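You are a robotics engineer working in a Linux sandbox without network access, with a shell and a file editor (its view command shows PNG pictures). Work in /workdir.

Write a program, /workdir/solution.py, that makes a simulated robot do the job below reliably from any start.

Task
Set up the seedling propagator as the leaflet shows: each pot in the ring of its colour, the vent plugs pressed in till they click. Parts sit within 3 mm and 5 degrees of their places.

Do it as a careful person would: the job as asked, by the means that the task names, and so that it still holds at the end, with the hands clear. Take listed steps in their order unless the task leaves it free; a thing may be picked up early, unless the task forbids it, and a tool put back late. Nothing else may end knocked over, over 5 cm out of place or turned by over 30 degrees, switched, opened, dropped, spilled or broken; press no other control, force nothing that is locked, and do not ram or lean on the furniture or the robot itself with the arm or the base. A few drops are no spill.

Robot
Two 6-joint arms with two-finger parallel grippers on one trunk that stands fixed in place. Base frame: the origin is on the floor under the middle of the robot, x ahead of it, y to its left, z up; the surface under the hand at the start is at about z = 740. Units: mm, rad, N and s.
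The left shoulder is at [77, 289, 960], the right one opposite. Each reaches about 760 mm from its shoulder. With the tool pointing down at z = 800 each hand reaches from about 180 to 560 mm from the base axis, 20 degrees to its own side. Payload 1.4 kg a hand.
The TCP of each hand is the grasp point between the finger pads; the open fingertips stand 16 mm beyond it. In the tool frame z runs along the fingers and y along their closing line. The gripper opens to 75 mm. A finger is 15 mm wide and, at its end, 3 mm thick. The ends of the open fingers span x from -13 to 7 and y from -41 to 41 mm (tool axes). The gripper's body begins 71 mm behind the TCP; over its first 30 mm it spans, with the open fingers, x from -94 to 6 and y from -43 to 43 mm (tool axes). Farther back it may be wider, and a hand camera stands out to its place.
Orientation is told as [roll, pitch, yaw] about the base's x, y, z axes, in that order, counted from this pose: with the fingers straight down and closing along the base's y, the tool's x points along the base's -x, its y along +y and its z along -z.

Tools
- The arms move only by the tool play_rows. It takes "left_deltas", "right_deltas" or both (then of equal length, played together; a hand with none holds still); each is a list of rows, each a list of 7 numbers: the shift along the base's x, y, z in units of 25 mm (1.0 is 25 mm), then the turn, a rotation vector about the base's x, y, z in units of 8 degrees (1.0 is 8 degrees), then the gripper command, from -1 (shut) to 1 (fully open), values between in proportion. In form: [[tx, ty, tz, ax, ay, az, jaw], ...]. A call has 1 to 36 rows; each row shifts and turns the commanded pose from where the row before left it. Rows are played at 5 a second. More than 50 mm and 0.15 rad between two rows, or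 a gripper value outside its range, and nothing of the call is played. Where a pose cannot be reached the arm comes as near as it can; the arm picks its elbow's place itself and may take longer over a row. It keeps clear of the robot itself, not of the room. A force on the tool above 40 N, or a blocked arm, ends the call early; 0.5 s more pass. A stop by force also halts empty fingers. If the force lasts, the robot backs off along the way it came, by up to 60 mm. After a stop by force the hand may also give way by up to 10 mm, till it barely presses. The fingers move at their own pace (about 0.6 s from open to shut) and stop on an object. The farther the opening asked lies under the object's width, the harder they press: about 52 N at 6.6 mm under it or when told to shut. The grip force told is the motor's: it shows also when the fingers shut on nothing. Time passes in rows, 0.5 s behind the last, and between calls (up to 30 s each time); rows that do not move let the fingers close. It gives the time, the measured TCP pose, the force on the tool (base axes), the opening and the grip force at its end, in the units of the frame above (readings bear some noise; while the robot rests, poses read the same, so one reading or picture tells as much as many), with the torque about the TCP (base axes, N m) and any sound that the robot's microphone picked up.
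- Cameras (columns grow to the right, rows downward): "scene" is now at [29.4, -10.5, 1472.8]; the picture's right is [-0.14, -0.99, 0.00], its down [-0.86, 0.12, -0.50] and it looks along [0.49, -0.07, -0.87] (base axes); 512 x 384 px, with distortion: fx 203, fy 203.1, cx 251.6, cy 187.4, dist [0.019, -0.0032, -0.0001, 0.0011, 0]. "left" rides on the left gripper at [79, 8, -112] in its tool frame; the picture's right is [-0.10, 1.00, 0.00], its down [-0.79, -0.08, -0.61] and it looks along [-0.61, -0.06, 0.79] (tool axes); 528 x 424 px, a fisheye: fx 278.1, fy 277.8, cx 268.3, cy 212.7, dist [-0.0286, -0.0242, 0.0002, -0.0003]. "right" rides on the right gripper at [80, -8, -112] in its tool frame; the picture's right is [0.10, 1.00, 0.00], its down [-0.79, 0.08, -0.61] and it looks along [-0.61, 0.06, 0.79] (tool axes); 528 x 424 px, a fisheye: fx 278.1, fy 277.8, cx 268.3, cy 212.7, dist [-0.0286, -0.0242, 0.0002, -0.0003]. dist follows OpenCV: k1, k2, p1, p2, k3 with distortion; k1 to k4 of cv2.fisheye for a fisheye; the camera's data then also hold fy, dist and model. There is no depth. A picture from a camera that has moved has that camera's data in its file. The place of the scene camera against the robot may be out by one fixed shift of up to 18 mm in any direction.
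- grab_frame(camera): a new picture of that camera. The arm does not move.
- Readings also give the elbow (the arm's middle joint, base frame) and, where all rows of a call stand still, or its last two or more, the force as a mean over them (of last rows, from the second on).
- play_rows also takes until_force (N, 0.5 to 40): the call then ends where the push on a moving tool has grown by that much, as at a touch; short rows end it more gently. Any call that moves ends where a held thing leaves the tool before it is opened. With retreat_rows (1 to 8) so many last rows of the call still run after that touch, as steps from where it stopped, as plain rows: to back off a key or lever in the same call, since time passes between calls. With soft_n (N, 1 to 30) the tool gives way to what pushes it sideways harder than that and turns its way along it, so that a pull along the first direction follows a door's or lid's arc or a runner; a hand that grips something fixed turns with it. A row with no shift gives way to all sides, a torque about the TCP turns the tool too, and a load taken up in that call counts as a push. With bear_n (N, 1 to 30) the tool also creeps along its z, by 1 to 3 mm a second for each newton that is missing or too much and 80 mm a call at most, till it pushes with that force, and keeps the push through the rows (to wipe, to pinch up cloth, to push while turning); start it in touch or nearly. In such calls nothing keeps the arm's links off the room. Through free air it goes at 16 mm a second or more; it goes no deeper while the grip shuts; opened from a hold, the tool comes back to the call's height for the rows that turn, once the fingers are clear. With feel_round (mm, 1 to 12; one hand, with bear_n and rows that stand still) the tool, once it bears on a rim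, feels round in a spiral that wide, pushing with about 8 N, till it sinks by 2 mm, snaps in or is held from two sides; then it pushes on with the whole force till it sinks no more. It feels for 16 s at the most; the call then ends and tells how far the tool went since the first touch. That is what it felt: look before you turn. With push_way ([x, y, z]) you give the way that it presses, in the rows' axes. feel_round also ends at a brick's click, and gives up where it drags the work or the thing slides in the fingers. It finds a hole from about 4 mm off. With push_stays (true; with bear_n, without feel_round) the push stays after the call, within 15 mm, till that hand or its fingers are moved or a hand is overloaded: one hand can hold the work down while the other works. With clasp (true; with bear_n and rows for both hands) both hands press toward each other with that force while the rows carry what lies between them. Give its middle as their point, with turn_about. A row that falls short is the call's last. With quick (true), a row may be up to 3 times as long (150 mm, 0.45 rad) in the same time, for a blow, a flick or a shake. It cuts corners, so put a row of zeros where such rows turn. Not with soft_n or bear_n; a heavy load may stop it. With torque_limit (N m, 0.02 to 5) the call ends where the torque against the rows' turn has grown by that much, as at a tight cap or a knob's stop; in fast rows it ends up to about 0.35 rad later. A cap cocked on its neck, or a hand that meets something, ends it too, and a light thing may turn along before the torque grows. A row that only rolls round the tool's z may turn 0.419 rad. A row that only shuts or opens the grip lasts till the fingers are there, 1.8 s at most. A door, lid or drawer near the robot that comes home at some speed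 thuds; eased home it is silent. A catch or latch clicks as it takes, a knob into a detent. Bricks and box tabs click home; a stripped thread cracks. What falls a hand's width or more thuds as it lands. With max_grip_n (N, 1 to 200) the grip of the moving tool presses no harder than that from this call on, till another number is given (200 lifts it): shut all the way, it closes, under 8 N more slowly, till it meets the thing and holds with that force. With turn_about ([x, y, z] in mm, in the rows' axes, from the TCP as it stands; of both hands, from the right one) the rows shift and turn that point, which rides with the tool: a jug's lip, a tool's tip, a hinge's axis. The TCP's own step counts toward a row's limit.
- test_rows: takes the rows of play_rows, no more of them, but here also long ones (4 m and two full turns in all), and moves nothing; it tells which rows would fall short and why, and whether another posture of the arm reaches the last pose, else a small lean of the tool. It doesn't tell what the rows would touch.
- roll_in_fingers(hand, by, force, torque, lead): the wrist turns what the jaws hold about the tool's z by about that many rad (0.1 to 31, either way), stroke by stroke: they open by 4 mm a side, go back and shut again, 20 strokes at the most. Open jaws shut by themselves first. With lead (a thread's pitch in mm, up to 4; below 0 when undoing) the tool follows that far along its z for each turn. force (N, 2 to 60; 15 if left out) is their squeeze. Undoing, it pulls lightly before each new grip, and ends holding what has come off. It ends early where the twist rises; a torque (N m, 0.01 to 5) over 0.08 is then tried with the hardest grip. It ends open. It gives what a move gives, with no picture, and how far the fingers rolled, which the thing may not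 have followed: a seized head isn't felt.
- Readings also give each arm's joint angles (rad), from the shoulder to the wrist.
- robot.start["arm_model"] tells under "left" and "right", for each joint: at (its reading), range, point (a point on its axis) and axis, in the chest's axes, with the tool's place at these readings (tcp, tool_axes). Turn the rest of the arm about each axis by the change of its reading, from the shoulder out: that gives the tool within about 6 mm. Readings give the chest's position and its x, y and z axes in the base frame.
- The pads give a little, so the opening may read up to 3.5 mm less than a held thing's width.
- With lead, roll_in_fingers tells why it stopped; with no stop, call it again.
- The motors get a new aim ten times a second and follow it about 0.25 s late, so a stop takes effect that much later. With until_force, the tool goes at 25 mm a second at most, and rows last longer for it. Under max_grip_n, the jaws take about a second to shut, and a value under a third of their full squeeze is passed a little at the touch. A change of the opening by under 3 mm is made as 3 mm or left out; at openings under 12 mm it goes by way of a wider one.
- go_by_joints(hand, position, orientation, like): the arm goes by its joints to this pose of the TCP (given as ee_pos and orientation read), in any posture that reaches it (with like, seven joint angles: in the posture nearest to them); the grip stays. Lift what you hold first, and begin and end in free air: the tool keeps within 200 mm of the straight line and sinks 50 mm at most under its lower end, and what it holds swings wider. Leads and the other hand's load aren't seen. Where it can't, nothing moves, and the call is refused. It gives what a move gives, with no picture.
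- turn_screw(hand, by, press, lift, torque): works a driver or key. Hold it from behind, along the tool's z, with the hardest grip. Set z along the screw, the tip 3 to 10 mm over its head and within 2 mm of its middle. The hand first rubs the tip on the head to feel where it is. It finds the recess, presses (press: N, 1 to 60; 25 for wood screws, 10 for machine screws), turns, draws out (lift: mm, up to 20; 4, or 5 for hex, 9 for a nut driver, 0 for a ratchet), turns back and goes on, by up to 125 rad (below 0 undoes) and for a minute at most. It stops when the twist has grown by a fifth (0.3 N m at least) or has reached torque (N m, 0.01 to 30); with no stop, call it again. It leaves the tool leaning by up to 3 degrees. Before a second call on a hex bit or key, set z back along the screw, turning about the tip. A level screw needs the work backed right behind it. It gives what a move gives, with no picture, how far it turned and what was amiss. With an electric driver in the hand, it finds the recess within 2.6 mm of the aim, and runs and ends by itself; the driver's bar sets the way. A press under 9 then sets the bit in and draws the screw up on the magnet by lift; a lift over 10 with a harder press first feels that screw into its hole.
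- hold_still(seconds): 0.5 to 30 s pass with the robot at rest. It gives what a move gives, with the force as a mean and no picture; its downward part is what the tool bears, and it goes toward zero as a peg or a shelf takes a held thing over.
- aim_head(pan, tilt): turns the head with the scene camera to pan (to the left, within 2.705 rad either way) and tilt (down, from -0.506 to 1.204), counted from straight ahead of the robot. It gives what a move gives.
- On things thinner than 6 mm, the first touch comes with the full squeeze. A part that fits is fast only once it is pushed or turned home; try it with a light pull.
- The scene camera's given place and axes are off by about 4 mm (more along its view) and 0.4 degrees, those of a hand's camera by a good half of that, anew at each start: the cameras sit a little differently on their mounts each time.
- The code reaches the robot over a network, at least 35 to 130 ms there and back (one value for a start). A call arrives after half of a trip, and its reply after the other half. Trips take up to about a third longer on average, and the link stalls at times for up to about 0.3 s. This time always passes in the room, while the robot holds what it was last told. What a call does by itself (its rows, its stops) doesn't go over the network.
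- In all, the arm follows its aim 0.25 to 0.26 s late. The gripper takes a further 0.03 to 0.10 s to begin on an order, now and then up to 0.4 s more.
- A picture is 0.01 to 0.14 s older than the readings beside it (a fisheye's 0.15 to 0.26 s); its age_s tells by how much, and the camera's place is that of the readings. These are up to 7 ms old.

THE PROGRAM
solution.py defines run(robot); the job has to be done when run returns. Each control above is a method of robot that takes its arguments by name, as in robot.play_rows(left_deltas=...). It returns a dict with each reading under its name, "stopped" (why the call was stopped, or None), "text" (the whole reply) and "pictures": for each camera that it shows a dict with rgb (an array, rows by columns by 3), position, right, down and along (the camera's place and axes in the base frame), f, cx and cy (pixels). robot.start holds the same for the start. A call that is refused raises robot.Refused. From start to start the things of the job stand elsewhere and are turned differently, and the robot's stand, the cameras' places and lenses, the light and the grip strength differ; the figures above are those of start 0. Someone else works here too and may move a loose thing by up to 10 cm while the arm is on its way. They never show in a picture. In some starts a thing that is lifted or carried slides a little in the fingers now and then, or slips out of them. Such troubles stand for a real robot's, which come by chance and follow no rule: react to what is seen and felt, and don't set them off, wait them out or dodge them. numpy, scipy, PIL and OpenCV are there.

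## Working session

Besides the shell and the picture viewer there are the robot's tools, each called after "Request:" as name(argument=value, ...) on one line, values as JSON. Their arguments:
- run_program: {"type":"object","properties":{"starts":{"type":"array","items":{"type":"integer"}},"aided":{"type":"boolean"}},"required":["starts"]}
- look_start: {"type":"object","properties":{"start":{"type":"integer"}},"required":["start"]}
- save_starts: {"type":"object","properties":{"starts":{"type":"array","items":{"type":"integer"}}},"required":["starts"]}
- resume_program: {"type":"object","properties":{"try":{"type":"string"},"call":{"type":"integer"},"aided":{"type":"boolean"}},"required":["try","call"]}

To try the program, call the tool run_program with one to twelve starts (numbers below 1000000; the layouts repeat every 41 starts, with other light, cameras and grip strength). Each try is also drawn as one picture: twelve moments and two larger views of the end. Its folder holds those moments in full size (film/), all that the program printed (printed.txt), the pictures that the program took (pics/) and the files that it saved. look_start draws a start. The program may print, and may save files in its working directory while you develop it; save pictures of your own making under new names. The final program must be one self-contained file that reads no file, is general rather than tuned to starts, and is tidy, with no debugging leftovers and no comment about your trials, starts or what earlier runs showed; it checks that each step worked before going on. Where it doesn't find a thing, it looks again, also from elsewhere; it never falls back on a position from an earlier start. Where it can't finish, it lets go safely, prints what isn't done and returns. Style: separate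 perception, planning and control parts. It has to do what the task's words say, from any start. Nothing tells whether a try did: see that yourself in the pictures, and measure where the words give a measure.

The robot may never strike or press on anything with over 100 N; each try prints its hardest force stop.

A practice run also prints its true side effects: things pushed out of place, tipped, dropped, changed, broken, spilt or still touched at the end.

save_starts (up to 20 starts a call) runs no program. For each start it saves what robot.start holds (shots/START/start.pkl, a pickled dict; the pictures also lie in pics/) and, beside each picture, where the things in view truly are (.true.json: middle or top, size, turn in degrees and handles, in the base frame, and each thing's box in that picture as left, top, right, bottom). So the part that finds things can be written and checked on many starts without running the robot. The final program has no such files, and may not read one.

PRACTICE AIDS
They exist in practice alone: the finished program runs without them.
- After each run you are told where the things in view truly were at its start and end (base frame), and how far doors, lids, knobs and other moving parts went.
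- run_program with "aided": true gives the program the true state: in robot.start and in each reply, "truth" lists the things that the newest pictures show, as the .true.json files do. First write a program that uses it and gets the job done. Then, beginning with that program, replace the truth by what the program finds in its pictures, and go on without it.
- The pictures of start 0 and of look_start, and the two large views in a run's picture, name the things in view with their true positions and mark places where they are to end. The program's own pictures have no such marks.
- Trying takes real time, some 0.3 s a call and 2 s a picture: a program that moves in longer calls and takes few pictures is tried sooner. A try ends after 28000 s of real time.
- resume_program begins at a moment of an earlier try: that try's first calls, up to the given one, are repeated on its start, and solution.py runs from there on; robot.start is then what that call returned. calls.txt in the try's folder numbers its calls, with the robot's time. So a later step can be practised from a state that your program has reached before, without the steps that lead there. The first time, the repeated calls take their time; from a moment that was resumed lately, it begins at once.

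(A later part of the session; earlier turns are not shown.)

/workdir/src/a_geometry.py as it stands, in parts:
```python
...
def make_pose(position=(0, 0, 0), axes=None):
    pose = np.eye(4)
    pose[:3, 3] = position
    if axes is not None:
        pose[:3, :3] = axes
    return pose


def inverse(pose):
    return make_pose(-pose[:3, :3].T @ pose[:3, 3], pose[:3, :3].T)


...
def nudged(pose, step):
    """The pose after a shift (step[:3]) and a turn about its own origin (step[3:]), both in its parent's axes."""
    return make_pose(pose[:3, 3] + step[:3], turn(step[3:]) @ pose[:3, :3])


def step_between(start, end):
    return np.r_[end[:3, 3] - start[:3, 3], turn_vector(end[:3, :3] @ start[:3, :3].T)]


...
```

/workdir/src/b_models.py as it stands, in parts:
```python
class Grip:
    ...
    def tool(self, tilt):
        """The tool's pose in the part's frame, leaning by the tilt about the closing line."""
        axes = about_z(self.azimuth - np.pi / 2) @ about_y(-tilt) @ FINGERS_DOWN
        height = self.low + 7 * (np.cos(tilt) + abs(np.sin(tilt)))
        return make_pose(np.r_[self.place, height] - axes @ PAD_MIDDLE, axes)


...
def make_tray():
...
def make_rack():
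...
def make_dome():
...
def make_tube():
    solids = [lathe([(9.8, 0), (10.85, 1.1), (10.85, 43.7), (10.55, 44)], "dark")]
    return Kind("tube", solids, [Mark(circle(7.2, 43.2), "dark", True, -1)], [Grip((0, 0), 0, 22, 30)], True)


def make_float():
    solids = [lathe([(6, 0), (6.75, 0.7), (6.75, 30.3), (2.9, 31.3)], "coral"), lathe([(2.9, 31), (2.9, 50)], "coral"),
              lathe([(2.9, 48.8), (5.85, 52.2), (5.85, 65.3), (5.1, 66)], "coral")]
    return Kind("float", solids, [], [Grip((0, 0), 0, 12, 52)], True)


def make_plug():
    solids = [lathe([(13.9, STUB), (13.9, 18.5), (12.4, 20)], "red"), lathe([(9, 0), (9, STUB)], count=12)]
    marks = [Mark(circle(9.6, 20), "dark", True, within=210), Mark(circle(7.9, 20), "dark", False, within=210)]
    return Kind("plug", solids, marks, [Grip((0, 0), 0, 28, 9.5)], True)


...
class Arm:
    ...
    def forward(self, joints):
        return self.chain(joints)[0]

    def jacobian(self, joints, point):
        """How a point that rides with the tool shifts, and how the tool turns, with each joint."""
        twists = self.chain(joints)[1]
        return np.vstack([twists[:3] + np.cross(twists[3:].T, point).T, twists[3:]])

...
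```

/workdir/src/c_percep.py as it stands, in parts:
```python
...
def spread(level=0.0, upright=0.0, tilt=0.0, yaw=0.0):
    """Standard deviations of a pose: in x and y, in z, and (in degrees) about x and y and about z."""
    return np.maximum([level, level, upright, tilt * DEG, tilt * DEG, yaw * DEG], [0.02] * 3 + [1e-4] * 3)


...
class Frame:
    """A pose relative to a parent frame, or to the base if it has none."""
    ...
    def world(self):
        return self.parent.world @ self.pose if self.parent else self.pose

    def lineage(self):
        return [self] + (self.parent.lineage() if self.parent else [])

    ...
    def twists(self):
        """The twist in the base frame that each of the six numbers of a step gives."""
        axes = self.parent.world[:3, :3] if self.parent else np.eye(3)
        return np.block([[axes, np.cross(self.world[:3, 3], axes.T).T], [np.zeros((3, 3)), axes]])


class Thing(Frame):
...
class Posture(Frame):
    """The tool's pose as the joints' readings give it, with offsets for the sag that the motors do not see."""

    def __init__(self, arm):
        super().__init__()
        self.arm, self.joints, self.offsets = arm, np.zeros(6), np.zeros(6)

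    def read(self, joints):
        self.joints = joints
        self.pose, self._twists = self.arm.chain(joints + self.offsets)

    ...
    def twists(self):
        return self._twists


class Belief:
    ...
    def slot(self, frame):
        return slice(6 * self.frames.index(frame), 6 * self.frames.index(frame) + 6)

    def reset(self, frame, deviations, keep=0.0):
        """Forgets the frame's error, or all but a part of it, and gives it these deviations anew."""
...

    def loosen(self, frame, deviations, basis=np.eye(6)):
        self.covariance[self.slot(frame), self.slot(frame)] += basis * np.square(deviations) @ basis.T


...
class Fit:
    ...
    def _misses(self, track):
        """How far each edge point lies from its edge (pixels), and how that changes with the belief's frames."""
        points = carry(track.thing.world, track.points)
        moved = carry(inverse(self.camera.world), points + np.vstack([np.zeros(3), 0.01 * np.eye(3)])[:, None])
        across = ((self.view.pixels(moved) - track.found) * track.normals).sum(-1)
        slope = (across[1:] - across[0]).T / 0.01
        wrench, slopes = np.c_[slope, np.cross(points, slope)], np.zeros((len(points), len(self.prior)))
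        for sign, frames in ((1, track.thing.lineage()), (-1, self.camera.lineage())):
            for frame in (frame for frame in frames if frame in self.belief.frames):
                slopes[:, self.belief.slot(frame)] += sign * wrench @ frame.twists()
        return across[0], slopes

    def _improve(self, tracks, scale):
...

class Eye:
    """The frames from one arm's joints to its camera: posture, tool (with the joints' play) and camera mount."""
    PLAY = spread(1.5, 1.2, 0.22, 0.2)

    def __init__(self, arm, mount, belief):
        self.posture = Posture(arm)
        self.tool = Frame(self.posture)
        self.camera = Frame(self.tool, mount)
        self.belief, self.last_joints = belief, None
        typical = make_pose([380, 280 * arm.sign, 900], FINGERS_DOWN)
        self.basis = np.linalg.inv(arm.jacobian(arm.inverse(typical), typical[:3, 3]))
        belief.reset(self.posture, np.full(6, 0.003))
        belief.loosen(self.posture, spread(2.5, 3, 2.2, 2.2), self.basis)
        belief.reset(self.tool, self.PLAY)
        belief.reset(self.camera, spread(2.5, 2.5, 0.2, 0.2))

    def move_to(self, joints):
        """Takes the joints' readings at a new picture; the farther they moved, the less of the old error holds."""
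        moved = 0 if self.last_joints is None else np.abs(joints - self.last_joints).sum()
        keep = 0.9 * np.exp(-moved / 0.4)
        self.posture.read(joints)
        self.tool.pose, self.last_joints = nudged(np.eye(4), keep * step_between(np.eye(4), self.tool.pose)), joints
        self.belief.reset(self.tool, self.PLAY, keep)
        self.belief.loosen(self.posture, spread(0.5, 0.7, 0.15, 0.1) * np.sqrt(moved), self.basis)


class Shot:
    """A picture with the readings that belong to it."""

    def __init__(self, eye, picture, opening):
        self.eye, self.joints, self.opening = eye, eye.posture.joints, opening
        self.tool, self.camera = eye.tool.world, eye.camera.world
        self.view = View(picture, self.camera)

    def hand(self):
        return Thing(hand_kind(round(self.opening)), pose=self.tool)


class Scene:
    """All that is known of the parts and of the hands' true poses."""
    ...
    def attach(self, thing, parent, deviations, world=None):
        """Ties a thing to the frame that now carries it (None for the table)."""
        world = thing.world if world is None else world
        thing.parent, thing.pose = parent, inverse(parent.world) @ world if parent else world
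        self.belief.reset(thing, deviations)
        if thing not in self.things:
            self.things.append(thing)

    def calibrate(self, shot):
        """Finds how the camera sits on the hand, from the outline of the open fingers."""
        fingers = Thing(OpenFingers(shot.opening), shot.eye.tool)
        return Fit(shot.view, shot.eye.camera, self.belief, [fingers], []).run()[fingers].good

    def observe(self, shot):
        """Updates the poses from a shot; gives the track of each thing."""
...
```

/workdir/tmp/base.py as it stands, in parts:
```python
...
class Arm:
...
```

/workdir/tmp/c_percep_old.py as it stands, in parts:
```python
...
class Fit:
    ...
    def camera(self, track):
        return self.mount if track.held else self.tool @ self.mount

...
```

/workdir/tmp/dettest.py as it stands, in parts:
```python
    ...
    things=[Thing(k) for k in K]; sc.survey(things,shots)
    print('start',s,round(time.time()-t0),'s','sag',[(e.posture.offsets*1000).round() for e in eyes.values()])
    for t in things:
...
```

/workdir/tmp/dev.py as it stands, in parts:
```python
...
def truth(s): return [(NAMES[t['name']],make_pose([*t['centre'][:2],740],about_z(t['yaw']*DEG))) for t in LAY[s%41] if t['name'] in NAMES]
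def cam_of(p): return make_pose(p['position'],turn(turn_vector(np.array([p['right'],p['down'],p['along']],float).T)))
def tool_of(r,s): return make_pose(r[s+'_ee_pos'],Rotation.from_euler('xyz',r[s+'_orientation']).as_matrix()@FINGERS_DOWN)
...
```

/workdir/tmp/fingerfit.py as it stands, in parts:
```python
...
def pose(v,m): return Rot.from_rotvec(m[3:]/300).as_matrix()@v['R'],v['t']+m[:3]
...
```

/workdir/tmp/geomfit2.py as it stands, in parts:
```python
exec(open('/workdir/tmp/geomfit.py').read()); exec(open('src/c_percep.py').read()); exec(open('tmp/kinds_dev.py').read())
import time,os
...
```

```bash
cd /workdir && cat > tmp/sagtest.py <<'E'
exec(open('/workdir/tmp/dev.py').read())
K={k.name:k for k in [make_tray(),make_rack(),make_dome(),*map(make_pot,RINGS),make_float(),make_plug(),make_tube()]}
Eye.PLAY=spread(8,8,1,1); OUT={}
for s in map(int,sys.argv[2:]):
    st,L=pickle.load(open(f'runs/010_start{s}/log.pkl','rb')); TR=truth(s)
    sc=Scene(); eyes={a:Eye(Arm(a),inverse(tool_of(st,a))@cam_of(st['pictures'][a]),sc.belief) for a in('left','right')}; shots=[]
    for e in L:
        for side,p in e.get('pics',{}).items():
            ey=eyes[side]; ey.posture.read(ey.posture.arm.inverse(tool_of(e['r'],side))); shots.append(Shot(ey,p,e['r'][side+'_opening'])); sc.calibrate(shots[-1])
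    for n,T in TR: sc.attach(Thing(K[n]),None,spread(0.3,yaw=0 if K[n].is_round else 0.3),T)
    for rep in range(2):
        for i in (1,2,3,0,5,6,7,4):
            sh=shots[i]; tr=sc.observe(sh)
            for t,(n,T) in zip(sc.things,TR): sc.attach(t,None,spread(0.3,yaw=0 if K[n].is_round else 0.3),T)
            OUT[s,i]=(sh.joints,sh.tool,sum(t.good for t in tr.values()))
pickle.dump(OUT,open(sys.argv[1],'wb'))
E
export OMP_NUM_THREADS=1 OPENBLAS_NUM_THREADS=1; python tmp/sagtest.py tmp/s1.pkl 0 5 12 & python tmp/sagtest.py tmp/s2.pkl 15 17 26; wait
cat > tmp/t.py <<'E'
exec(open('/workdir/tmp/dev.py').read())
O={**pickle.load(open('tmp/s1.pkl','rb')),**pickle.load(open('tmp/s2.pkl','rb'))}
for s in(0,12,17,26):
  for side,idx in(('left',range(4)),('right',range(4,8))):
    A=Arm(side)
    for i in idx:
        q,T,n=O[s,i]; print(s,side,i,n,q,(step_between(A.forward(q),T)*[1,1,1,57,57,57]).round(1),((A.inverse(T)-q)*1000).round())
E
python tmp/t.py
```

```text
0 left 0 5 [-0.26  0.42  1.35  1.21  1.54 -0.25] [ 0.1 -0.8 -0.  -0.2  2.9  1. ] [  5.  53. -75.  71.  13.  21.]
0 left 1 9 [0.38 0.39 1.39 1.2  1.6  0.2 ] [ 1.4  4.8 -0.3  1.9  1.9  1.1] [ -6.  42. -57.  59.  19.  11.]
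0 left 2 10 [0.71 0.05 1.78 1.31 1.58 0.53] [ 3.7  7.8 -0.   2.8  0.3  1.1] [-12.  23. -21.  34.  34.   8.]
0 left 3 7 [-0.55 -0.06  1.81  1.4   1.58 -0.54] [ 0.5 -2.5  2.6 -0.8  2.3  0.7] [ 12.  36. -36.  43.   7.  25.]
0 right 4 6 [-0.25  0.44  1.31  1.23  1.54 -0.25] [-2.3  1.   0.6 -0.6  1.2 -1. ] [  7.   9. -14.  23.  19.  22.]
0 right 5 8 [0.38 0.4  1.39 1.2  1.6  0.2 ] [-0.3 -3.4 -1.6 -1.9  0.8 -0.8] [  2.  20. -20.  27.  27.  13.]
0 right 6 10 [0.7  0.06 1.76 1.32 1.57 0.53] [ 3.1 -5.6 -2.2 -2.6 -0.3 -0.7] [-2. 17. -9. 17. 38. 12.]
0 right 7 9 [-0.54 -0.07  1.81  1.39  1.58 -0.54] [ 1.3  2.1 -0.6  0.1  1.2 -0.4] [ 14.  18. -11.  12.   9.  22.]
12 left 0 2 [-0.26  0.43  1.32  1.23  1.54 -0.26] [-0.6  0.3  0.5 -0.4  0.4  0.4] [ -3.   8. -13.  14.  -4.   4.]
12 left 1 8 [0.38 0.4  1.38 1.2  1.6  0.21] [-0.3  2.7 -1.3  0.3  0.5  0.3] [-5.  6. -3.  8.  2. -0.]
12 left 2 9 [0.72 0.06 1.76 1.31 1.58 0.54] [ 1.1  3.3 -2.   0.8 -0.1  0.3] [-5.  2.  6.  0. 12.  0.]
12 left 3 5 [-0.54 -0.08  1.82  1.39  1.58 -0.54] [-0.8 -0.4  3.8 -0.5  0.1  0.4] [ -5.   4. -18.  21.  -6.   1.]
12 right 4 6 [-0.26  0.43  1.31  1.23  1.53 -0.26] [-0.7  4.3 -0.9  1.9  3.9  3.4] [   7.   73. -100.  106.  -21.  -50.]
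12 right 5 9 [0.38 0.39 1.4  1.2  1.6  0.21] [-1.  -7.8 -3.  -1.1  4.8  3.4] [-19.  73. -87.  99. -21. -77.]
12 right 6 10 [0.72 0.06 1.77 1.31 1.57 0.54] [  3.1 -12.6  -0.5  -2.4   4.1   3.2] [-39.  58. -44.  68. -11. -97.]
12 right 7 9 [-0.54 -0.08  1.82  1.4   1.58 -0.54] [ 6.7 10.2  0.5  3.6  2.9  3.4] [ 38.  66. -54.  64. -29. -23.]
17 left 0 3 [-0.26  0.43  1.31  1.23  1.53 -0.26] [-1.3  0.6  0.4  0.1  1.9 -1.5] [  3.  30. -44.  48.   6. -24.]
17 left 1 9 [0.38 0.39 1.4  1.2  1.6  0.2 ] [ 0.7  3.9 -2.4  1.5  1.5 -1.5] [ -2.  32. -35.  37.  11. -30.]
17 left 2 8 [0.72 0.06 1.77 1.31 1.58 0.54] [ 3.8  5.8 -2.6  1.9  0.7 -1.4] [-10.  27. -15.  19.  18. -35.]
17 left 3 9 [-0.55 -0.07  1.81  1.39  1.58 -0.55] [ 1.8 -2.1 -0.2 -1.   1.3 -1.7] [ 13.  24. -17.  21.  -3. -16.]
17 right 4 9 [-0.26  0.44  1.31  1.23  1.53 -0.26] [ 2.3 -2.6  3.6 -2.  -1.3  2.5] [  9. -21.  16. -26.  22. -39.]
17 right 5 9 [0.38 0.39 1.39 1.19 1.6  0.2 ] [ 0.5  3.3  1.3 -1.1 -2.5  2.6] [ 25. -26.  31. -39.  31. -26.]
17 right 6 9 [0.72 0.05 1.77 1.31 1.58 0.54] [-0.3  5.9 -1.6 -0.3 -2.8  2.7] [ 43. -13.  13. -33.  37.  -5.]
17 right 7 8 [-0.54 -0.08  1.82  1.39  1.58 -0.54] [-0.5 -4.6  2.5 -2.  -1.6  2.8] [ -0. -35.  18. -26.  14. -50.]
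26 left 0 4 [-0.25  0.43  1.32  1.24  1.54 -0.26] [-3.6  1.8  2.5  2.7 -2.4  3.6] [  7. -64.  82. -71.  47.  63.]
26 left 1 11 [0.38 0.38 1.4  1.2  1.6  0.19] [ 0.3 -4.1 -0.   0.9 -3.7  3.5] [ 26. -46.  63. -67.  55.  78.]
26 left 2 7 [0.72 0.06 1.77 1.31 1.58 0.54] [ 2.1 -6.9 -4.   0.4 -4.5  3. ] [ 41. -29.  36. -58.  61.  93.]
26 left 3 6 [-0.54 -0.07  1.81  1.39  1.58 -0.53] [-4.9  5.4 -0.3  3.4 -1.9  2.8] [-12. -54.  46. -50.  36.  36.]
26 right 4 9 [-0.26  0.42  1.35  1.21  1.53 -0.26] [-0.8 -1.7  0.7  0.2 -1.5  1.2] [ -8. -27.  36. -33. -15. -27.]
26 right 5 11 [0.38 0.39 1.4  1.19 1.6  0.19] [-1.1  2.7  0.1  0.7 -0.8  1.2] [  6. -18.  24. -25.  -8. -13.]
26 right 6 7 [0.72 0.05 1.77 1.31 1.58 0.55] [-2.1  4.7 -1.3  1.  -0.9  0.9] [ 17. -13.  17. -26.  -3.   1.]
26 right 7 11 [-0.54 -0.07  1.82  1.39  1.58 -0.54] [ 1.6 -1.5  0.1  0.1 -1.9  1.3] [-11. -18.  11. -20. -19. -33.]
```

```bash
cd /workdir && cat > tmp/t.py <<'E'
exec(open('/workdir/tmp/dev.py').read())
O={**pickle.load(open('tmp/s1.pkl','rb')),**pickle.load(open('tmp/s2.pkl','rb'))}
W=np.array([1,1,1,260,260,260.])
for s in(0,5,12,15,17,26):
  st=pickle.load(open(f'shots/{s}/start.pkl','rb'))
  for side,idx in(('left',range(4)),('right',range(4,8))):
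    A=Arm(side); out=[]
    for mode in('q','q+base','q+tool'):
        R=[];Y=[]
        for i in idx:
            q,T,n=O[s,i]; F=A.forward(q); J=A.jacobian(q,F[:3,3])*0.03
            if 'base' in mode: J=np.c_[J,np.vstack([15*np.eye(3),np.zeros((3,3))])]
            if 'tool' in mode: J=np.c_[J,np.vstack([15*F[:3,:3],np.zeros((3,3))])]
            R.append(J*W[:,None]); Y.append(step_between(F,T)*W)
        R=np.vstack(R);Y=np.concatenate(Y); x=np.linalg.solve(R.T@R+np.eye(R.shape[1]),R.T@Y); out.append(f'{mode} {np.std(R@x-Y):.2f}')
        if mode=='q+base': xb=x
    q0=A.inverse(tool_of(st,side)); F=A.forward(q0)
    print(s,side,*out,(xb[:6]*30).round(),(xb[6:]*15).round(1),'at start',(A.jacobian(q0,F[:3,3])@xb[:6]*.03)[:3]+xb[6:]*15)
E
python tmp/t.py
```

```text
0 left q 2.32 q+base 1.19 q+tool 1.24 [ 4.  4. 17. 22. 19. 20.] [9.4 0.8 5.1] at start [2.52 6.69 0.49]
0 right q 2.02 q+base 1.39 q+tool 1.32 [ 6. -8. 13. 17. 23. 18.] [ 6.8 -0.  -0.5] at start [-0.55  2.93 -0.22]
5 left q 1.93 q+base 1.41 q+tool 1.50 [ -6.   1. -11. -15.   7. -35.] [-6.1 -2.7 -1.1] at start [-2.14  4.2   0.61]
5 right q 2.21 q+base 1.33 q+tool 1.29 [  3.  -7.  15.  20.   4. -13.] [ 8.2  0.7 -0.2] at start [ 1.84  5.42 -1.12]
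12 left q 1.29 q+base 1.19 q+tool 1.21 [-2. -1.  1.  9.  2.  4.] [2.  0.8 0.1] at start [1.01 2.96 0.27]
12 right q 4.05 q+base 1.05 q+tool 1.14 [ -2.  -1.  33.  48. -23. -59.] [18.8 -0.3  5.5] at start [ 0.53 -1.7   0.87]
15 left q 0.99 q+base 0.97 q+tool 0.92 [-13.   1.  -5.   3. -32. -17.] [ 0.1  1.2 -1.7] at start [ 0.25  0.31 -0.64]
15 right q 1.22 q+base 1.18 q+tool 1.14 [ 5. -5.  2.  6. 31. 49.] [ 1.1  0.9 -0.7] at start [-2.3   0.19  0.92]
17 left q 1.94 q+base 1.13 q+tool 1.00 [ -1.   1.  13.  17.   8. -28.] [ 7.4 -1.1  1.6] at start [ 1.76  5.3  -0.9 ]
17 right q 1.90 q+base 1.17 q+tool 1.24 [ 12.  -0. -13. -22.  25. -36.] [-7.1  1.9 -1.2] at start [1.32 2.2  0.26]
26 left q 2.35 q+base 1.09 q+tool 1.23 [  4. -14. -20. -22.  47.  57.] [-10.1  -3.3  -8.5] at start [-2.52  4.05 -1.22]
26 right q 1.43 q+base 0.91 q+tool 0.91 [ -1.   0.  -9. -14. -11. -20.] [-5.5  0.3 -1.9] at start [-0.44 -3.8  -0.68]
```

```bash
cd /workdir && python - <<'E'
s=open('src/c_percep.py').read()
s=s.replace('''    def __init__(self, arm):
        super().__init__()
''','''    def __init__(self, arm, parent):
        super().__init__(parent)
''')
s=s.replace('''    def loosen(self, frame, deviations, basis=np.eye(6)):
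        self.covariance[self.slot(frame), self.slot(frame)] += basis * np.square(deviations) @ basis.T
''','''    def loosen(self, frame, deviations):
        self.covariance[self.slot(frame), self.slot(frame)] += np.diag(np.square(deviations))

    def slopes(self, frame, points, ways):
        """How points that ride on a frame shift along the given ways, for a step of each estimated frame."""
        wrenches, slopes = np.c_[ways, np.cross(points, ways)], np.zeros((len(points), len(self.covariance)))
        for link in (link for link in frame.lineage() if link in self.frames):
            slopes[:, self.slot(link)] = wrenches @ link.twists()
        return slopes

    def pin(self, frame, deviation):
        """Takes in that the frame's origin is where it is thought to be, within this deviation."""
        slopes = self.slopes(frame, np.tile(frame.world[:3, 3], (3, 1)), np.eye(3))
        shared = slopes @ self.covariance
        self.covariance -= shared.T @ np.linalg.solve(shared @ slopes.T + deviation ** 2 * np.eye(3), shared)
''')
s=s.replace('''        wrench, slopes = np.c_[slope, np.cross(points, slope)], np.zeros((len(points), len(self.prior)))
        for sign, frames in ((1, track.thing.lineage()), (-1, self.camera.lineage())):
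            for frame in (frame for frame in frames if frame in self.belief.frames):
                slopes[:, self.belief.slot(frame)] += sign * wrench @ frame.twists()
        return across[0], slopes
''','''        return across[0], self.belief.slopes(track.thing, points, slope) - self.belief.slopes(self.camera, points, slope)
''')
i=s.index('class Eye:'); j=s.index('class Shot:')
s=s[:i]+'''class Eye:
    """The frames that lead from one arm's readings to its true tool and camera, each with its own kind of error."""
    PLAY = spread(1.3, 1.2, 0.22, 0.2)
    SAG = np.array([0.008, 0.01, 0.018, 0.026, 0.028, 0.04])

    def __init__(self, arm, mount, belief):
        self.arm, self.belief, self.last_joints = arm, belief, None
        self.base = Frame()
        self.posture = Posture(arm, self.base)
        self.flange = Frame(self.posture)
        self.tool = Frame(self.flange)
        self.camera = Frame(self.tool, mount)
        self.posture.read(arm.inverse(make_pose([380, 280 * arm.sign, 900], FINGERS_DOWN)))
        for frame, deviations in ((self.base, spread(7, 5)), (self.posture, self.SAG), (self.flange, spread(7, 5)),
                                  (self.tool, self.PLAY), (self.camera, spread(2.5, 2.5, 0.2, 0.2))):
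            belief.reset(frame, deviations)
        belief.pin(self.tool, 3)

    def move_to(self, joints):
        """Takes the joints' readings at a new picture; the farther they moved, the less of the old play holds."""
        moved = 0 if self.last_joints is None else np.abs(joints - self.last_joints).sum()
        keep = 0.9 * np.exp(-moved / 0.4)
        self.posture.read(joints)
        self.tool.pose, self.last_joints = nudged(np.eye(4), keep * step_between(np.eye(4), self.tool.pose)), joints
        self.belief.reset(self.tool, self.PLAY, keep)
        self.belief.loosen(self.posture, np.full(6, 0.0015 * np.sqrt(moved)))

    def joints_for(self, tools):
        """The readings at which the true tool has one or many given poses."""
        poses = inverse(self.base.pose) @ tools @ inverse(self.flange.pose @ self.tool.pose)
        return self.arm.inverse(poses) - self.posture.offsets

    def tool_at(self, joints):
        return self.base.pose @ self.arm.forward(joints + self.posture.offsets) @ self.flange.pose @ self.tool.pose


'''+s[j:]
open('src/c_percep.py','w').write(s)
s=open('tmp/dettest.py').read()
s=s.replace("[(e.posture.offsets*1000).round() for e in eyes.values()]","*[np.r_[e.posture.offsets*1000,e.base.pose[:3,3],e.flange.pose[:3,3]].round() for e in eyes.values()]")
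open('tmp/dettest.py','w').write(s)
E
export OMP_NUM_THREADS=1 OPENBLAS_NUM_THREADS=1; python tmp/dettest.py 0 5 12 > tmp/o1.txt 2>&1 & python tmp/dettest.py 15 17 26 > tmp/o2.txt 2>&1; wait; cat tmp/o1.txt tmp/o2.txt | grep -E 'start|tray|rack|white|tube|MISS|Error|mount'
```

```text
start 0 34 s sag [ 7. 12. -6. 40. 17. 23.  9. -3.  7.  3.  7.  3.] [ 7.  8.  1. 21. 19. 16.  8. -0.  2.  4. -2. -1.]
  tray        [ 0.1 -0.8] 0.2
  rack        [-1.1 -2.7] 0.2
  white pot   [-1.6 -2.5]  0.71/4 0.46/761 0.25/860
  tube        [-1.1  2. ]  0.82/4 0.28/458 0.41/566
start 5 31 s sag [  1.   5. -16. -13.   3. -34.  -3.  -3.   2.   3.   7.   2.] [  2.   9.  -4.  32.   1. -15.   5.  -6.   3.  -1.   3.  -2.]
  tray        [ 3.2 -1. ] -0.1
  rack        [ 1.  -4.6] 0.0
  white pot   [ 0.3 -0.8]  0.69/1 0.36/544 0.37/530
  tube        [-0.3  0.6]  0.86/1 0.26/344 0.35/639 0.27/484 0.22/225 0.23/210 0.21/212
start 12 31 s sag [-1.  1.  1. 11. -4.  5.  7. -2. -1.  4.  6. -1.] [ -1.   5.  26.  53. -26. -66.  10.  -3.  -2.  -9.   0.  -9.]
  tray        [ 2.1 -0.1] 0.2
  rack        [ 0.7 -1.8] 0.2
  white pot   [-0.2  1.6]  0.70/3 0.37/341 0.41/336 0.16/275
  tube        [0.1 3.5]  0.83/3 0.24/100 0.48/499 0.36/723 0.29/739 0.30/537 0.29/584
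start 15 34 s sag [ -5.   7.  -1.  -4. -36. -17.   1.   3.  -1.   0.   3.  -3.] [ 4.  6. -7. 10. 28. 49.  0.  0. -0.  1. -2. -2.]
  tray        [ 2.2 -0.7] -0.2
  rack        [ 0.8 -3.6] -0.0
  MISSING plug ['0.87/1']
  white pot   [ 0.7 -1.7]  0.66/2 0.46/406 0.36/579
  tube        [1.3 1.3]  0.84/1 0.08/66 0.22/257
start 17 33 s sag [  3.   4.  10.  19.   4. -29.   6.  -3.  -2.  -3.   4.  -4.] [  6.   9. -18. -24.  19. -44. -12.  -2.   4.  -3.   2.   2.]
  tray        [ 2.2 -1.6] 0.4
  rack        [ 0.  -4.1] 0.3
  white pot   [ 0.9 -2.7]  0.75/6 0.38/515 0.39/515
  tube        [ 0.3 -1.7]  0.83/1 0.34/276
start 26 32 s sag [  5.   0. -15. -34.  45.  56.  -4.  -5.  -1.   7.   4.   0.] [  1.   8. -14. -16. -16. -23.  -5.  -4.   1.   2.   1.  -0.]
  tray        [ 2.1 -1.4] 0.4
  rack        [ 1.3 -2.3] 0.5
  white pot   [ 2.2 -2.2]  0.38/686 0.39/684 0.60/2 0.43/245
  tube        [0.6 1.4]  0.87/1 0.30/304 0.29/451 0.25/205
```

```bash
cd /workdir; ls; ls src tmp runs; wc -l src/*.py; cat src/a_geometry.py
```

```text
pics
runs
shots
solution.py
src
start0
tmp
runs:
002_start1
004_start3
005_start3
006_start3
007_start3
007_start44
008_start3
009_start3
010_start0
010_start12
010_start15
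010_start17
010_start26
010_start5

src:
a_geometry.py
b_models.py
c_percep.py

tmp:
G.json
armerr.py
armerr2.py
base.py
c_percep_old.py
dettest.py
dev.py
dimfit.py
finger.pkl
fingerfit.py
geo.py
geomfit.py
geomfit2.py
kin.py
kinds_dev.py
kp.py
layouts.pkl
m.png
m2.png
mont.py
o1.txt
o2.txt
plot.py
rackfit.py
rackviews.pkl
s1.pkl
s2.pkl
sagtest.py
t.py
vis.py
  180 src/a_geometry.py
  213 src/b_models.py
  462 src/c_percep.py
  855 total
"""Sets up the seedling propagator: rack, gauge tube, float, four pots, dome and two vent plugs.

The file has four parts: models (geometry of the parts and of the arms), perception (finding the parts and fitting
their outlines to the pictures), planning (grasps, free places and paths) and control (moves and the job's steps).
Units are mm and rad. A pose is a 4 x 4 matrix.
"""
import functools
import itertools

import cv2
import numpy as np
from scipy import ndimage
from scipy.spatial import ConvexHull
from scipy.spatial.transform import Rotation

TABLE = 740.0
DEG = np.pi / 180
UP = np.array([0.0, 0.0, 1.0])
FINGERS_DOWN = np.diag([-1.0, 1.0, -1.0])
PAD_MIDDLE = np.array([1.0, 0.0, 8.0])

# The kit's measures that say where the parts go.
TRAY_FLOOR, LEDGE, ROOF, STUB = 3.0, 24.4, 78.5, 6.0
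RINGS = {"yellow": (56, 27), "white": (56, -27), "blue": (-56, 27), "orange": (-56, -27)}
VENTS = (55.0, -55.0)

COLOURS = ["green", "blue", "yellow", "orange", "coral", "red", "pale", "white", "light", "dark"]


# ======================================================================================================================
# Models
# ======================================================================================================================

def turn(vector):
    return cv2.Rodrigues(np.asarray(vector, float))[0]


def turn_vector(matrix):
    return Rotation.from_matrix(matrix).as_rotvec()


def about_x(angle):
    return turn([angle, 0, 0])


def about_y(angle):
    return turn([0, angle, 0])


def about_z(angle):
    return turn([0, 0, angle])


def make_pose(position=(0, 0, 0), axes=None):
    pose = np.eye(4)
    pose[:3, 3] = position
    if axes is not None:
        pose[:3, :3] = axes
    return pose


def inverse(pose):
    return make_pose(-pose[:3, :3].T @ pose[:3, 3], pose[:3, :3].T)


def carry(pose, points):
    return np.asarray(points, float) @ pose[:3, :3].T + pose[:3, 3]


def shifted(pose, shift):
    return make_pose(pose[:3, 3] + shift, pose[:3, :3])


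def nudged(pose, step):
    """The pose after a shift (step[:3]) and a turn about its own origin (step[3:]), both in its parent's axes."""
    return make_pose(pose[:3, 3] + step[:3], turn(step[3:]) @ pose[:3, :3])


def step_between(start, end):
    return np.r_[end[:3, 3] - start[:3, 3], turn_vector(end[:3, :3] @ start[:3, :3].T)]


def heading(pose):
    return np.arctan2(pose[1, 0], pose[0, 0])


def lean(pose):
    return np.arccos(np.clip(pose[2, 2], -1, 1))


def length(vector):
    return np.linalg.norm(vector, axis=-1)


def unit(vector):
    return vector / np.maximum(length(vector), 1e-9)[..., None]


def ramp(value, start, end):
    return np.clip((value - start) / (end - start), 0, 1)


def circle(radius, z, centre=(0, 0), count=40):
    angle = np.arange(count) * 2 * np.pi / count
    return np.c_[centre[0] + radius * np.cos(angle), centre[1] + radius * np.sin(angle), np.full(count, float(z))]


def rectangle(half_x, half_y, z):
    return np.array([[half_x, half_y, z], [-half_x, half_y, z], [-half_x, -half_y, z], [half_x, -half_y, z]], float)


def along_line(corners, eye, spacing):
    """Points on a closed line at even steps of the angle of sight, with the line's direction at each."""
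    sides = np.roll(corners, -1, 0) - corners
    sight = corners + sides / 2 - eye
    ends = np.r_[0, np.cumsum(length(np.cross(sides, unit(sight))) / length(sight) + 1e-9)]
    count = int(np.clip(ends[-1] / spacing, 8, 160))
    marks = (np.arange(count) + 0.5) * ends[-1] / count
    side = np.searchsorted(ends, marks) - 1
    part = (marks - ends[side]) / (ends[side + 1] - ends[side])
    return corners[side] + sides[side] * part[:, None], unit(sides[side])


class Solid:
    """A convex piece of a part. Its outline is looked for in pictures if it has a colour."""

    def __init__(self, vertices, colour=None, clear=False):
        self.vertices = np.asarray(vertices, float)
        self.colour, self.clear = colour, clear
        self.planes = np.unique(ConvexHull(self.vertices).equations.round(5), axis=0)
        self.centre = (self.vertices.min(0) + self.vertices.max(0)) / 2
        self.radius = length(self.vertices - self.centre).max()

    def distance(self, points):
        """About the distance of points from the solid, below zero inside it."""
        return (points @ self.planes[:, :3].T + self.planes[:, 3]).max(-1)

    def blocks(self, eye, points, grown):
        """Which of the sight lines from the eye to the points pass through the solid, grown by a margin."""
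        sight = points - eye
        near = length(np.cross(unit(sight), self.centre - eye)) < self.radius + 2 * abs(grown)
        if near.any():
            height = self.planes[:, :3] @ eye + self.planes[:, 3] - grown
            rate = sight[near] @ self.planes[:, :3].T
            crossing = -height / np.where(np.abs(rate) < 1e-9, 1e-9, rate)
            enter = np.where(rate <= -1e-9, crossing, 0).max(1)
            leave = np.where(rate > -1e-9, crossing, 1).min(1)
            near[near] = enter < leave
        return near

    def outline(self, eye):
        """The vertices on the solid's silhouette, in order."""
        along = unit(self.centre - eye)
        side = unit(np.cross(along, [0.31, 0.95, 0.04]))
        sight = self.vertices - eye
        flat = sight @ np.array([side, np.cross(along, side)]).T / np.maximum(sight @ along, 1)[:, None]
        return self.vertices[cv2.convexHull(flat.astype(np.float32), returnPoints=False).ravel()]


def box(xs, ys, zs, colour=None, clear=False):
    return Solid(list(itertools.product(xs, ys, zs)), colour, clear)


def lathe(profile, colour=None, count=40):
    """A convex solid of revolution, from (radius, height) pairs."""
    return Solid(np.vstack([circle(radius, z, count=count) for radius, z in profile]), colour)


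class Mark:
    """A closed level line on a part that shows as an edge, with a colour on its inner or its outer side.

    With only = 1 (or -1) it is used just where its outward normal points toward (or away from) the eye. A fine mark
    is used just from within some distance.
    """

    def __init__(self, corners, colour, inside, only=0, within=np.inf):
        self.corners, self.colour, self.inside, self.only, self.within = corners, colour, inside, only, within

    def shows_from(self, eye):
        return eye[2] > self.corners[0, 2] + 5 and length(eye - self.corners.mean(0)) < self.within
```

```bash
cd /workdir; cat src/b_models.py
```

```text
class Grip:
    """A way to hold a part: where, along which line the fingers close, and how low their tips go."""

    def __init__(self, place, azimuth, width, low):
        self.place, self.azimuth, self.width, self.low = place, azimuth, width, low

    def tool(self, tilt):
        """The tool's pose in the part's frame, leaning by the tilt about the closing line."""
        axes = about_z(self.azimuth - np.pi / 2) @ about_y(-tilt) @ FINGERS_DOWN
        height = self.low + 7 * (np.cos(tilt) + abs(np.sin(tilt)))
        return make_pose(np.r_[self.place, height] - axes @ PAD_MIDDLE, axes)


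class Kind:
    """The shape of a part. Its frame has the origin in the middle of its foot, x along its length and z up."""

    def __init__(self, name, solids, marks=(), grips=(), is_round=False):
        self.name, self.solids, self.marks, self.grips, self.is_round = name, solids, marks, grips, is_round
        self.vertices = np.vstack([solid.vertices for solid in solids])
        self.hull = box(*np.c_[self.vertices.min(0), self.vertices.max(0)])
        self.half, self.height = self.vertices[:, :2].max(0), self.vertices[:, 2].max()
        self.turns = np.array([make_pose(axes=about_z(a * DEG)) for a in range(0, 360, 15 if is_round else 180)])

    def edges(self, eye, spacing):
        """The edge points that the part does not hide itself: places, directions, outward ways and colours."""
        found = []
        for solid in (solid for solid in self.solids if solid.colour):
            points, ways = along_line(solid.outline(eye), eye, spacing)
            outward = unit(np.cross(ways, points - eye))
            outward *= np.sign(((points - solid.centre) * outward).sum(1))[:, None]
            beside, keep = points + 0.8 * outward, np.ones(len(points), bool)
            for other in (other for other in self.solids if other is not solid):
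                if other.colour == solid.colour:
                    keep &= ~other.blocks(eye, eye + 3 * (beside - eye), 0)
                elif not other.clear and not solid.clear:
                    keep &= ~other.blocks(eye, beside, 0)
            found.append((points[keep], ways[keep], outward[keep], np.full(keep.sum(), COLOURS.index(solid.colour))))
        for mark in (mark for mark in self.marks if mark.shows_from(eye)):
            points, ways = along_line(mark.corners, eye, spacing)
            outward = np.cross(ways, UP)
            keep = mark.only * (unit(eye - points) * outward).sum(1) >= 0.08 * abs(mark.only)
            for other in (other for other in self.solids if not other.clear):
                keep &= ~other.blocks(eye, points + 2 * unit(eye - points), 0.3)
            outward = outward if mark.inside else -outward
            found.append((points[keep], ways[keep], outward[keep], np.full(keep.sum(), COLOURS.index(mark.colour))))
        return [np.concatenate(column) for column in zip(*found)]


def bevelled_box(half_x, half_y, low, high, bevel, colour, clear=False):
    rings = [rectangle(half_x - dx, half_y - dy, z) for z in (low, high - bevel) for dx, dy in ((bevel, 0), (0, bevel))]
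    return Solid(np.vstack([*rings, rectangle(half_x - bevel, half_y - bevel, high)]), colour, clear)


def make_tray():
    solids, grips = [bevelled_box(101, 66, 0, 34, 2.8, "green", clear=True)], []
    for side in (1, -1):
        for inner_x, inner_y, top in ((98.2, 63, 33.7), (91.1, 56.1, LEDGE)):
            solids += [box((side * inner_x, side * 100), (-65, 65), (0, top)),
                       box((-100, 100), (side * inner_y, side * 65), (0, top))]
        grips += [Grip((side * 96, 0), 0, 10, 12), Grip((0, side * 61), np.pi / 2, 10, 12)]
    steps = [(98.2, 63, 34, False), (98.2, 63, LEDGE, True), (91.1, 56.1, LEDGE, False), (91.1, 56.1, TRAY_FLOOR, True)]
    marks = [Mark(rectangle(x, y, z), "light", inside, -1, 300) for x, y, z, inside in steps]
    return Kind("tray", solids, marks, grips)


def make_rack():
    solids, grips = [box((-89.25, 89.25), (-54.4, 54.4), (21, 24), "pale")], []
    for side in (1, -1):
        solids += [box((-3.5, 3.5), (side * 26, side * 52), (24, 44))]
        solids += [box((x - 4, x + 4), (side * 46, side * 53), (0, 21)) for x in (-84, 84)]
        grips += [Grip((0, side * 39), 0, 7, 28), Grip((0, side * 39), np.pi / 2, 26, 28)]
    marks = [Mark(circle(11.65, 24), "light", False, 1)]
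    for colour, centre in RINGS.items():
        marks += [Mark(circle(24.4, 24, centre), colour, True), Mark(circle(19.1, 24, centre), colour, False, 1)]
    return Kind("rack", solids, marks, grips)


def make_dome():
    shell = Solid(np.vstack([rectangle(94.9, 59.8, 0), rectangle(94.9, 59.8, 10.3), rectangle(87.1, 53, ROOF)]),
                  "pale", clear=True)
    marks = [Mark(rectangle(94.9, 59.8, 10.3), "light", True, -1), Mark(rectangle(93.9, 58.8, 10.3), "light", False, 1)]
    for x in VENTS:
        marks += [Mark(circle(13.9, ROOF, (x, 0)), "green", True), Mark(circle(9.5, ROOF, (x, 0)), "green", False)]
    return Kind("dome", [shell, bevelled_box(6.2, 23.6, ROOF, 100, 1.2, "green")], marks,
                [Grip((0, 0), 0, 12.4, 83), Grip((0, 0), np.pi / 2, 47, 83)])


def make_pot(colour):
    shade = "pale" if colour == "white" else colour
    solids = [lathe([(15, 0), (19.4, 35)], shade), lathe([(21, 35), (21, 44.7)], shade),
              lathe([(3, 44.7), (15, 56), (12, 68)], count=10)]
    marks = [Mark(circle(19.1, 44.7), "light", False, 1, 260)]
    return Kind(colour + " pot", solids, marks, [Grip((0, 0), 0, 42, 31)], True)


def make_tube():
    solids = [lathe([(9.8, 0), (10.85, 1.1), (10.85, 43.7), (10.55, 44)], "dark")]
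    return Kind("tube", solids, [Mark(circle(7.2, 43.2), "dark", True, -1)], [Grip((0, 0), 0, 22, 30)], True)


def make_float():
    solids = [lathe([(6, 0), (6.75, 0.7), (6.75, 30.3), (2.9, 31.3)], "coral"), lathe([(2.9, 31), (2.9, 50)], "coral"),
              lathe([(2.9, 48.8), (5.85, 52.2), (5.85, 65.3), (5.1, 66)], "coral")]
    return Kind("float", solids, [], [Grip((0, 0), 0, 12, 52)], True)


def make_plug():
    solids = [lathe([(13.9, STUB), (13.9, 18.5), (12.4, 20)], "red"), lathe([(9, 0), (9, STUB)], count=12)]
    marks = [Mark(circle(9.6, 20), "dark", True, within=210), Mark(circle(7.9, 20), "dark", False, within=210)]
    return Kind("plug", solids, marks, [Grip((0, 0), 0, 28, 9.5)], True)


class OpenFingers:
    """The outline of the open fingers, as the hand's own camera sees it."""
    name, solids = "fingers", ()
    OUTLINE = np.array([[-46.9, 1.95, -32.8], [-7.05, 0, 13.9], [7.9, 0, 14.1], [6.6, 3.04, 12], [6.1, 7.72, -12.1],
                        [7.3, 22.65, -51.3]])

    def __init__(self, opening):
        self.outlines = [(self.OUTLINE + [0, opening / 2, 0]) * [1, side, 1] for side in (1, -1)]

    def edges(self, eye, spacing):
        found = []
        for outline, k in itertools.product(self.outlines, (0, 3, 4)):
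            points = np.linspace(outline[k], outline[k + 1], 32)[3:-3]
            ways = np.tile(unit(outline[k + 1] - outline[k]), (len(points), 1))
            outward = unit(np.cross(ways, points - eye))
            outward *= np.sign(outward[:, 1] * outline[0, 1])[:, None] * (1 if k else -1)
            found.append((points, ways, outward, np.full(len(points), COLOURS.index("dark"))))
        return [np.concatenate(column) for column in zip(*found)]


# Level cuts through a finger: z, the ends in x, and the thickness.
FINGER_CUTS = np.array([[15, -7, 8, 3], [-12, -29, 7, 8], [-51, -62, 7, 23], [-70, -80, 7, 24]], float)


@functools.lru_cache(maxsize=None)
def hand_kind(opening):
    """The fingers and the gripper's body in the tool's frame."""
    solids = [box((-94, 8), (-60, 60), (-101, -68))]
    for side, cuts in itertools.product((1, -1), (FINGER_CUTS[:2], FINGER_CUTS[1:])):
        solids.append(Solid([(x, side * (opening / 2 + y), z) for z, *xs, thick in cuts for x in xs for y in (0, thick)]))
    return Kind("hand", solids)


@functools.lru_cache(maxsize=None)
def hand_points(opening):
    """Points on the fingers, and on the body and the camera with some room around them, in the tool's frame."""
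    points = []
    for z in (15, 11, 6, 0, -8, -18, -30, -45, -60):
        back, front, thick = (np.interp(-z, -FINGER_CUTS[:, 0], FINGER_CUTS[:, k]) for k in (1, 2, 3))
        points += [(x, side * (opening / 2 + y), z) for x in np.linspace(back, front, 3) for y in (0, thick)
                   for side in (1, -1)]
    points += itertools.product(np.linspace(-102, 14, 5), np.linspace(-64, 64, 6), [-64])
    points += itertools.product([-102, 14], np.linspace(-64, 64, 6), [-105])
    points += itertools.product([40, 65, 88, 110], [-36, -18, 0, 18, 36], [-88, -115, -145])
    return np.array(points, float)


class Arm:
    """The kinematics of one arm."""
    LIMITS = np.array([[-2.583, 3.019], [-1.536, 2.059], [0.35, 3.054], [-1.536, 1.536], [0.035, 3.107], [-2.059, 2.059]])
    STIFFNESS = 1000 * np.array([80.0, 80, 80, 10, 10, 10])
    SHOULDER, UPPER, FORE, WRIST, TOOL = 20, 264, np.array([245, 0, 60]), 74, np.array([44, 0, 166.3])
    FLANGE = np.array([[0, 0, 1], [0, 1, 0], [-1, 0, 0]], float)

    def __init__(self, side):
        self.side, self.sign = side, 1 if side == "left" else -1
        self.base = np.array([60.0, 300 * self.sign, 960])

    def chain(self, joints):
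        """The tool's pose, and the twist that each joint gives it (velocity at the origin, then the axis)."""
        ways = np.array([[0, 0, -self.sign], [0, 1, 0], [0, 1, 0], [0, 1, 0], [0, 0, self.sign], [-self.sign, 0, 0]])
        links = [[self.SHOULDER, 0, 0], [0, 0, self.UPPER], self.FORE, [self.WRIST, 0, 0], [0, 0, 0],
                 self.FLANGE @ self.TOOL]
        point, axes, points, lines = self.base, np.eye(3), [], []
        for angle, way, link in zip(joints - np.array([0, 0, 1, 0, 1, 0]) * np.pi / 2, ways, links):
            points.append(point)
            lines.append(axes @ way)
            axes = axes @ turn(angle * way)
            point = point + axes @ link
        return make_pose(point, axes @ self.FLANGE), np.c_[np.cross(points, lines), lines].T

    def forward(self, joints):
        return self.chain(joints)[0]

    def jacobian(self, joints, point):
        """How a point that rides with the tool shifts, and how the tool turns, with each joint."""
        twists = self.chain(joints)[1]
        return np.vstack([twists[:3] + np.cross(twists[3:].T, point).T, twists[3:]])

    def inverse(self, poses):
        """The joints for one or many poses of the tool; the arm is stretched where a pose is out of reach."""
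        axes = poses[..., :3, :3]
        x, y, z = np.moveaxis(poses[..., :3, 3] - axes @ self.TOOL - self.base, -1, 0)
        yaw = np.arctan2(y, x)
        cos, sin, flange = np.cos(yaw)[..., None], np.sin(yaw)[..., None], axes @ self.FLANGE.T
        ahead, aside = cos * flange[..., 0, :] + sin * flange[..., 1, :], cos * flange[..., 1, :] - sin * flange[..., 0, :]
        pitch = np.arctan2(-flange[..., 2, 0], ahead[..., 0])
        out, up = np.hypot(x, y) - self.SHOULDER - self.WRIST * np.cos(pitch), z + self.WRIST * np.sin(pitch)
        fore = length(self.FORE)
        bend = np.arccos(np.clip((out ** 2 + up ** 2 - self.UPPER ** 2 - fore ** 2) / (2 * self.UPPER * fore), -1, 1))
        shoulder = np.arctan2(out, up) - np.arctan2(fore * np.sin(bend), self.UPPER + fore * np.cos(bend))
        elbow = bend + np.arctan2(self.FORE[2], self.FORE[0])
        return np.stack([-self.sign * yaw, shoulder, elbow, pitch - shoulder - elbow + np.pi / 2,
                         np.pi / 2 + self.sign * np.arcsin(np.clip(aside[..., 0], -1, 1)),
                         -self.sign * np.arctan2(-aside[..., 2], aside[..., 1])], -1)

    def margin(self, joints):
        """How far the joints are from the nearest limit; the stretched arm counts as one."""
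        return np.minimum(joints - self.LIMITS[:, 0], self.LIMITS[:, 1] - joints).min(-1)
```

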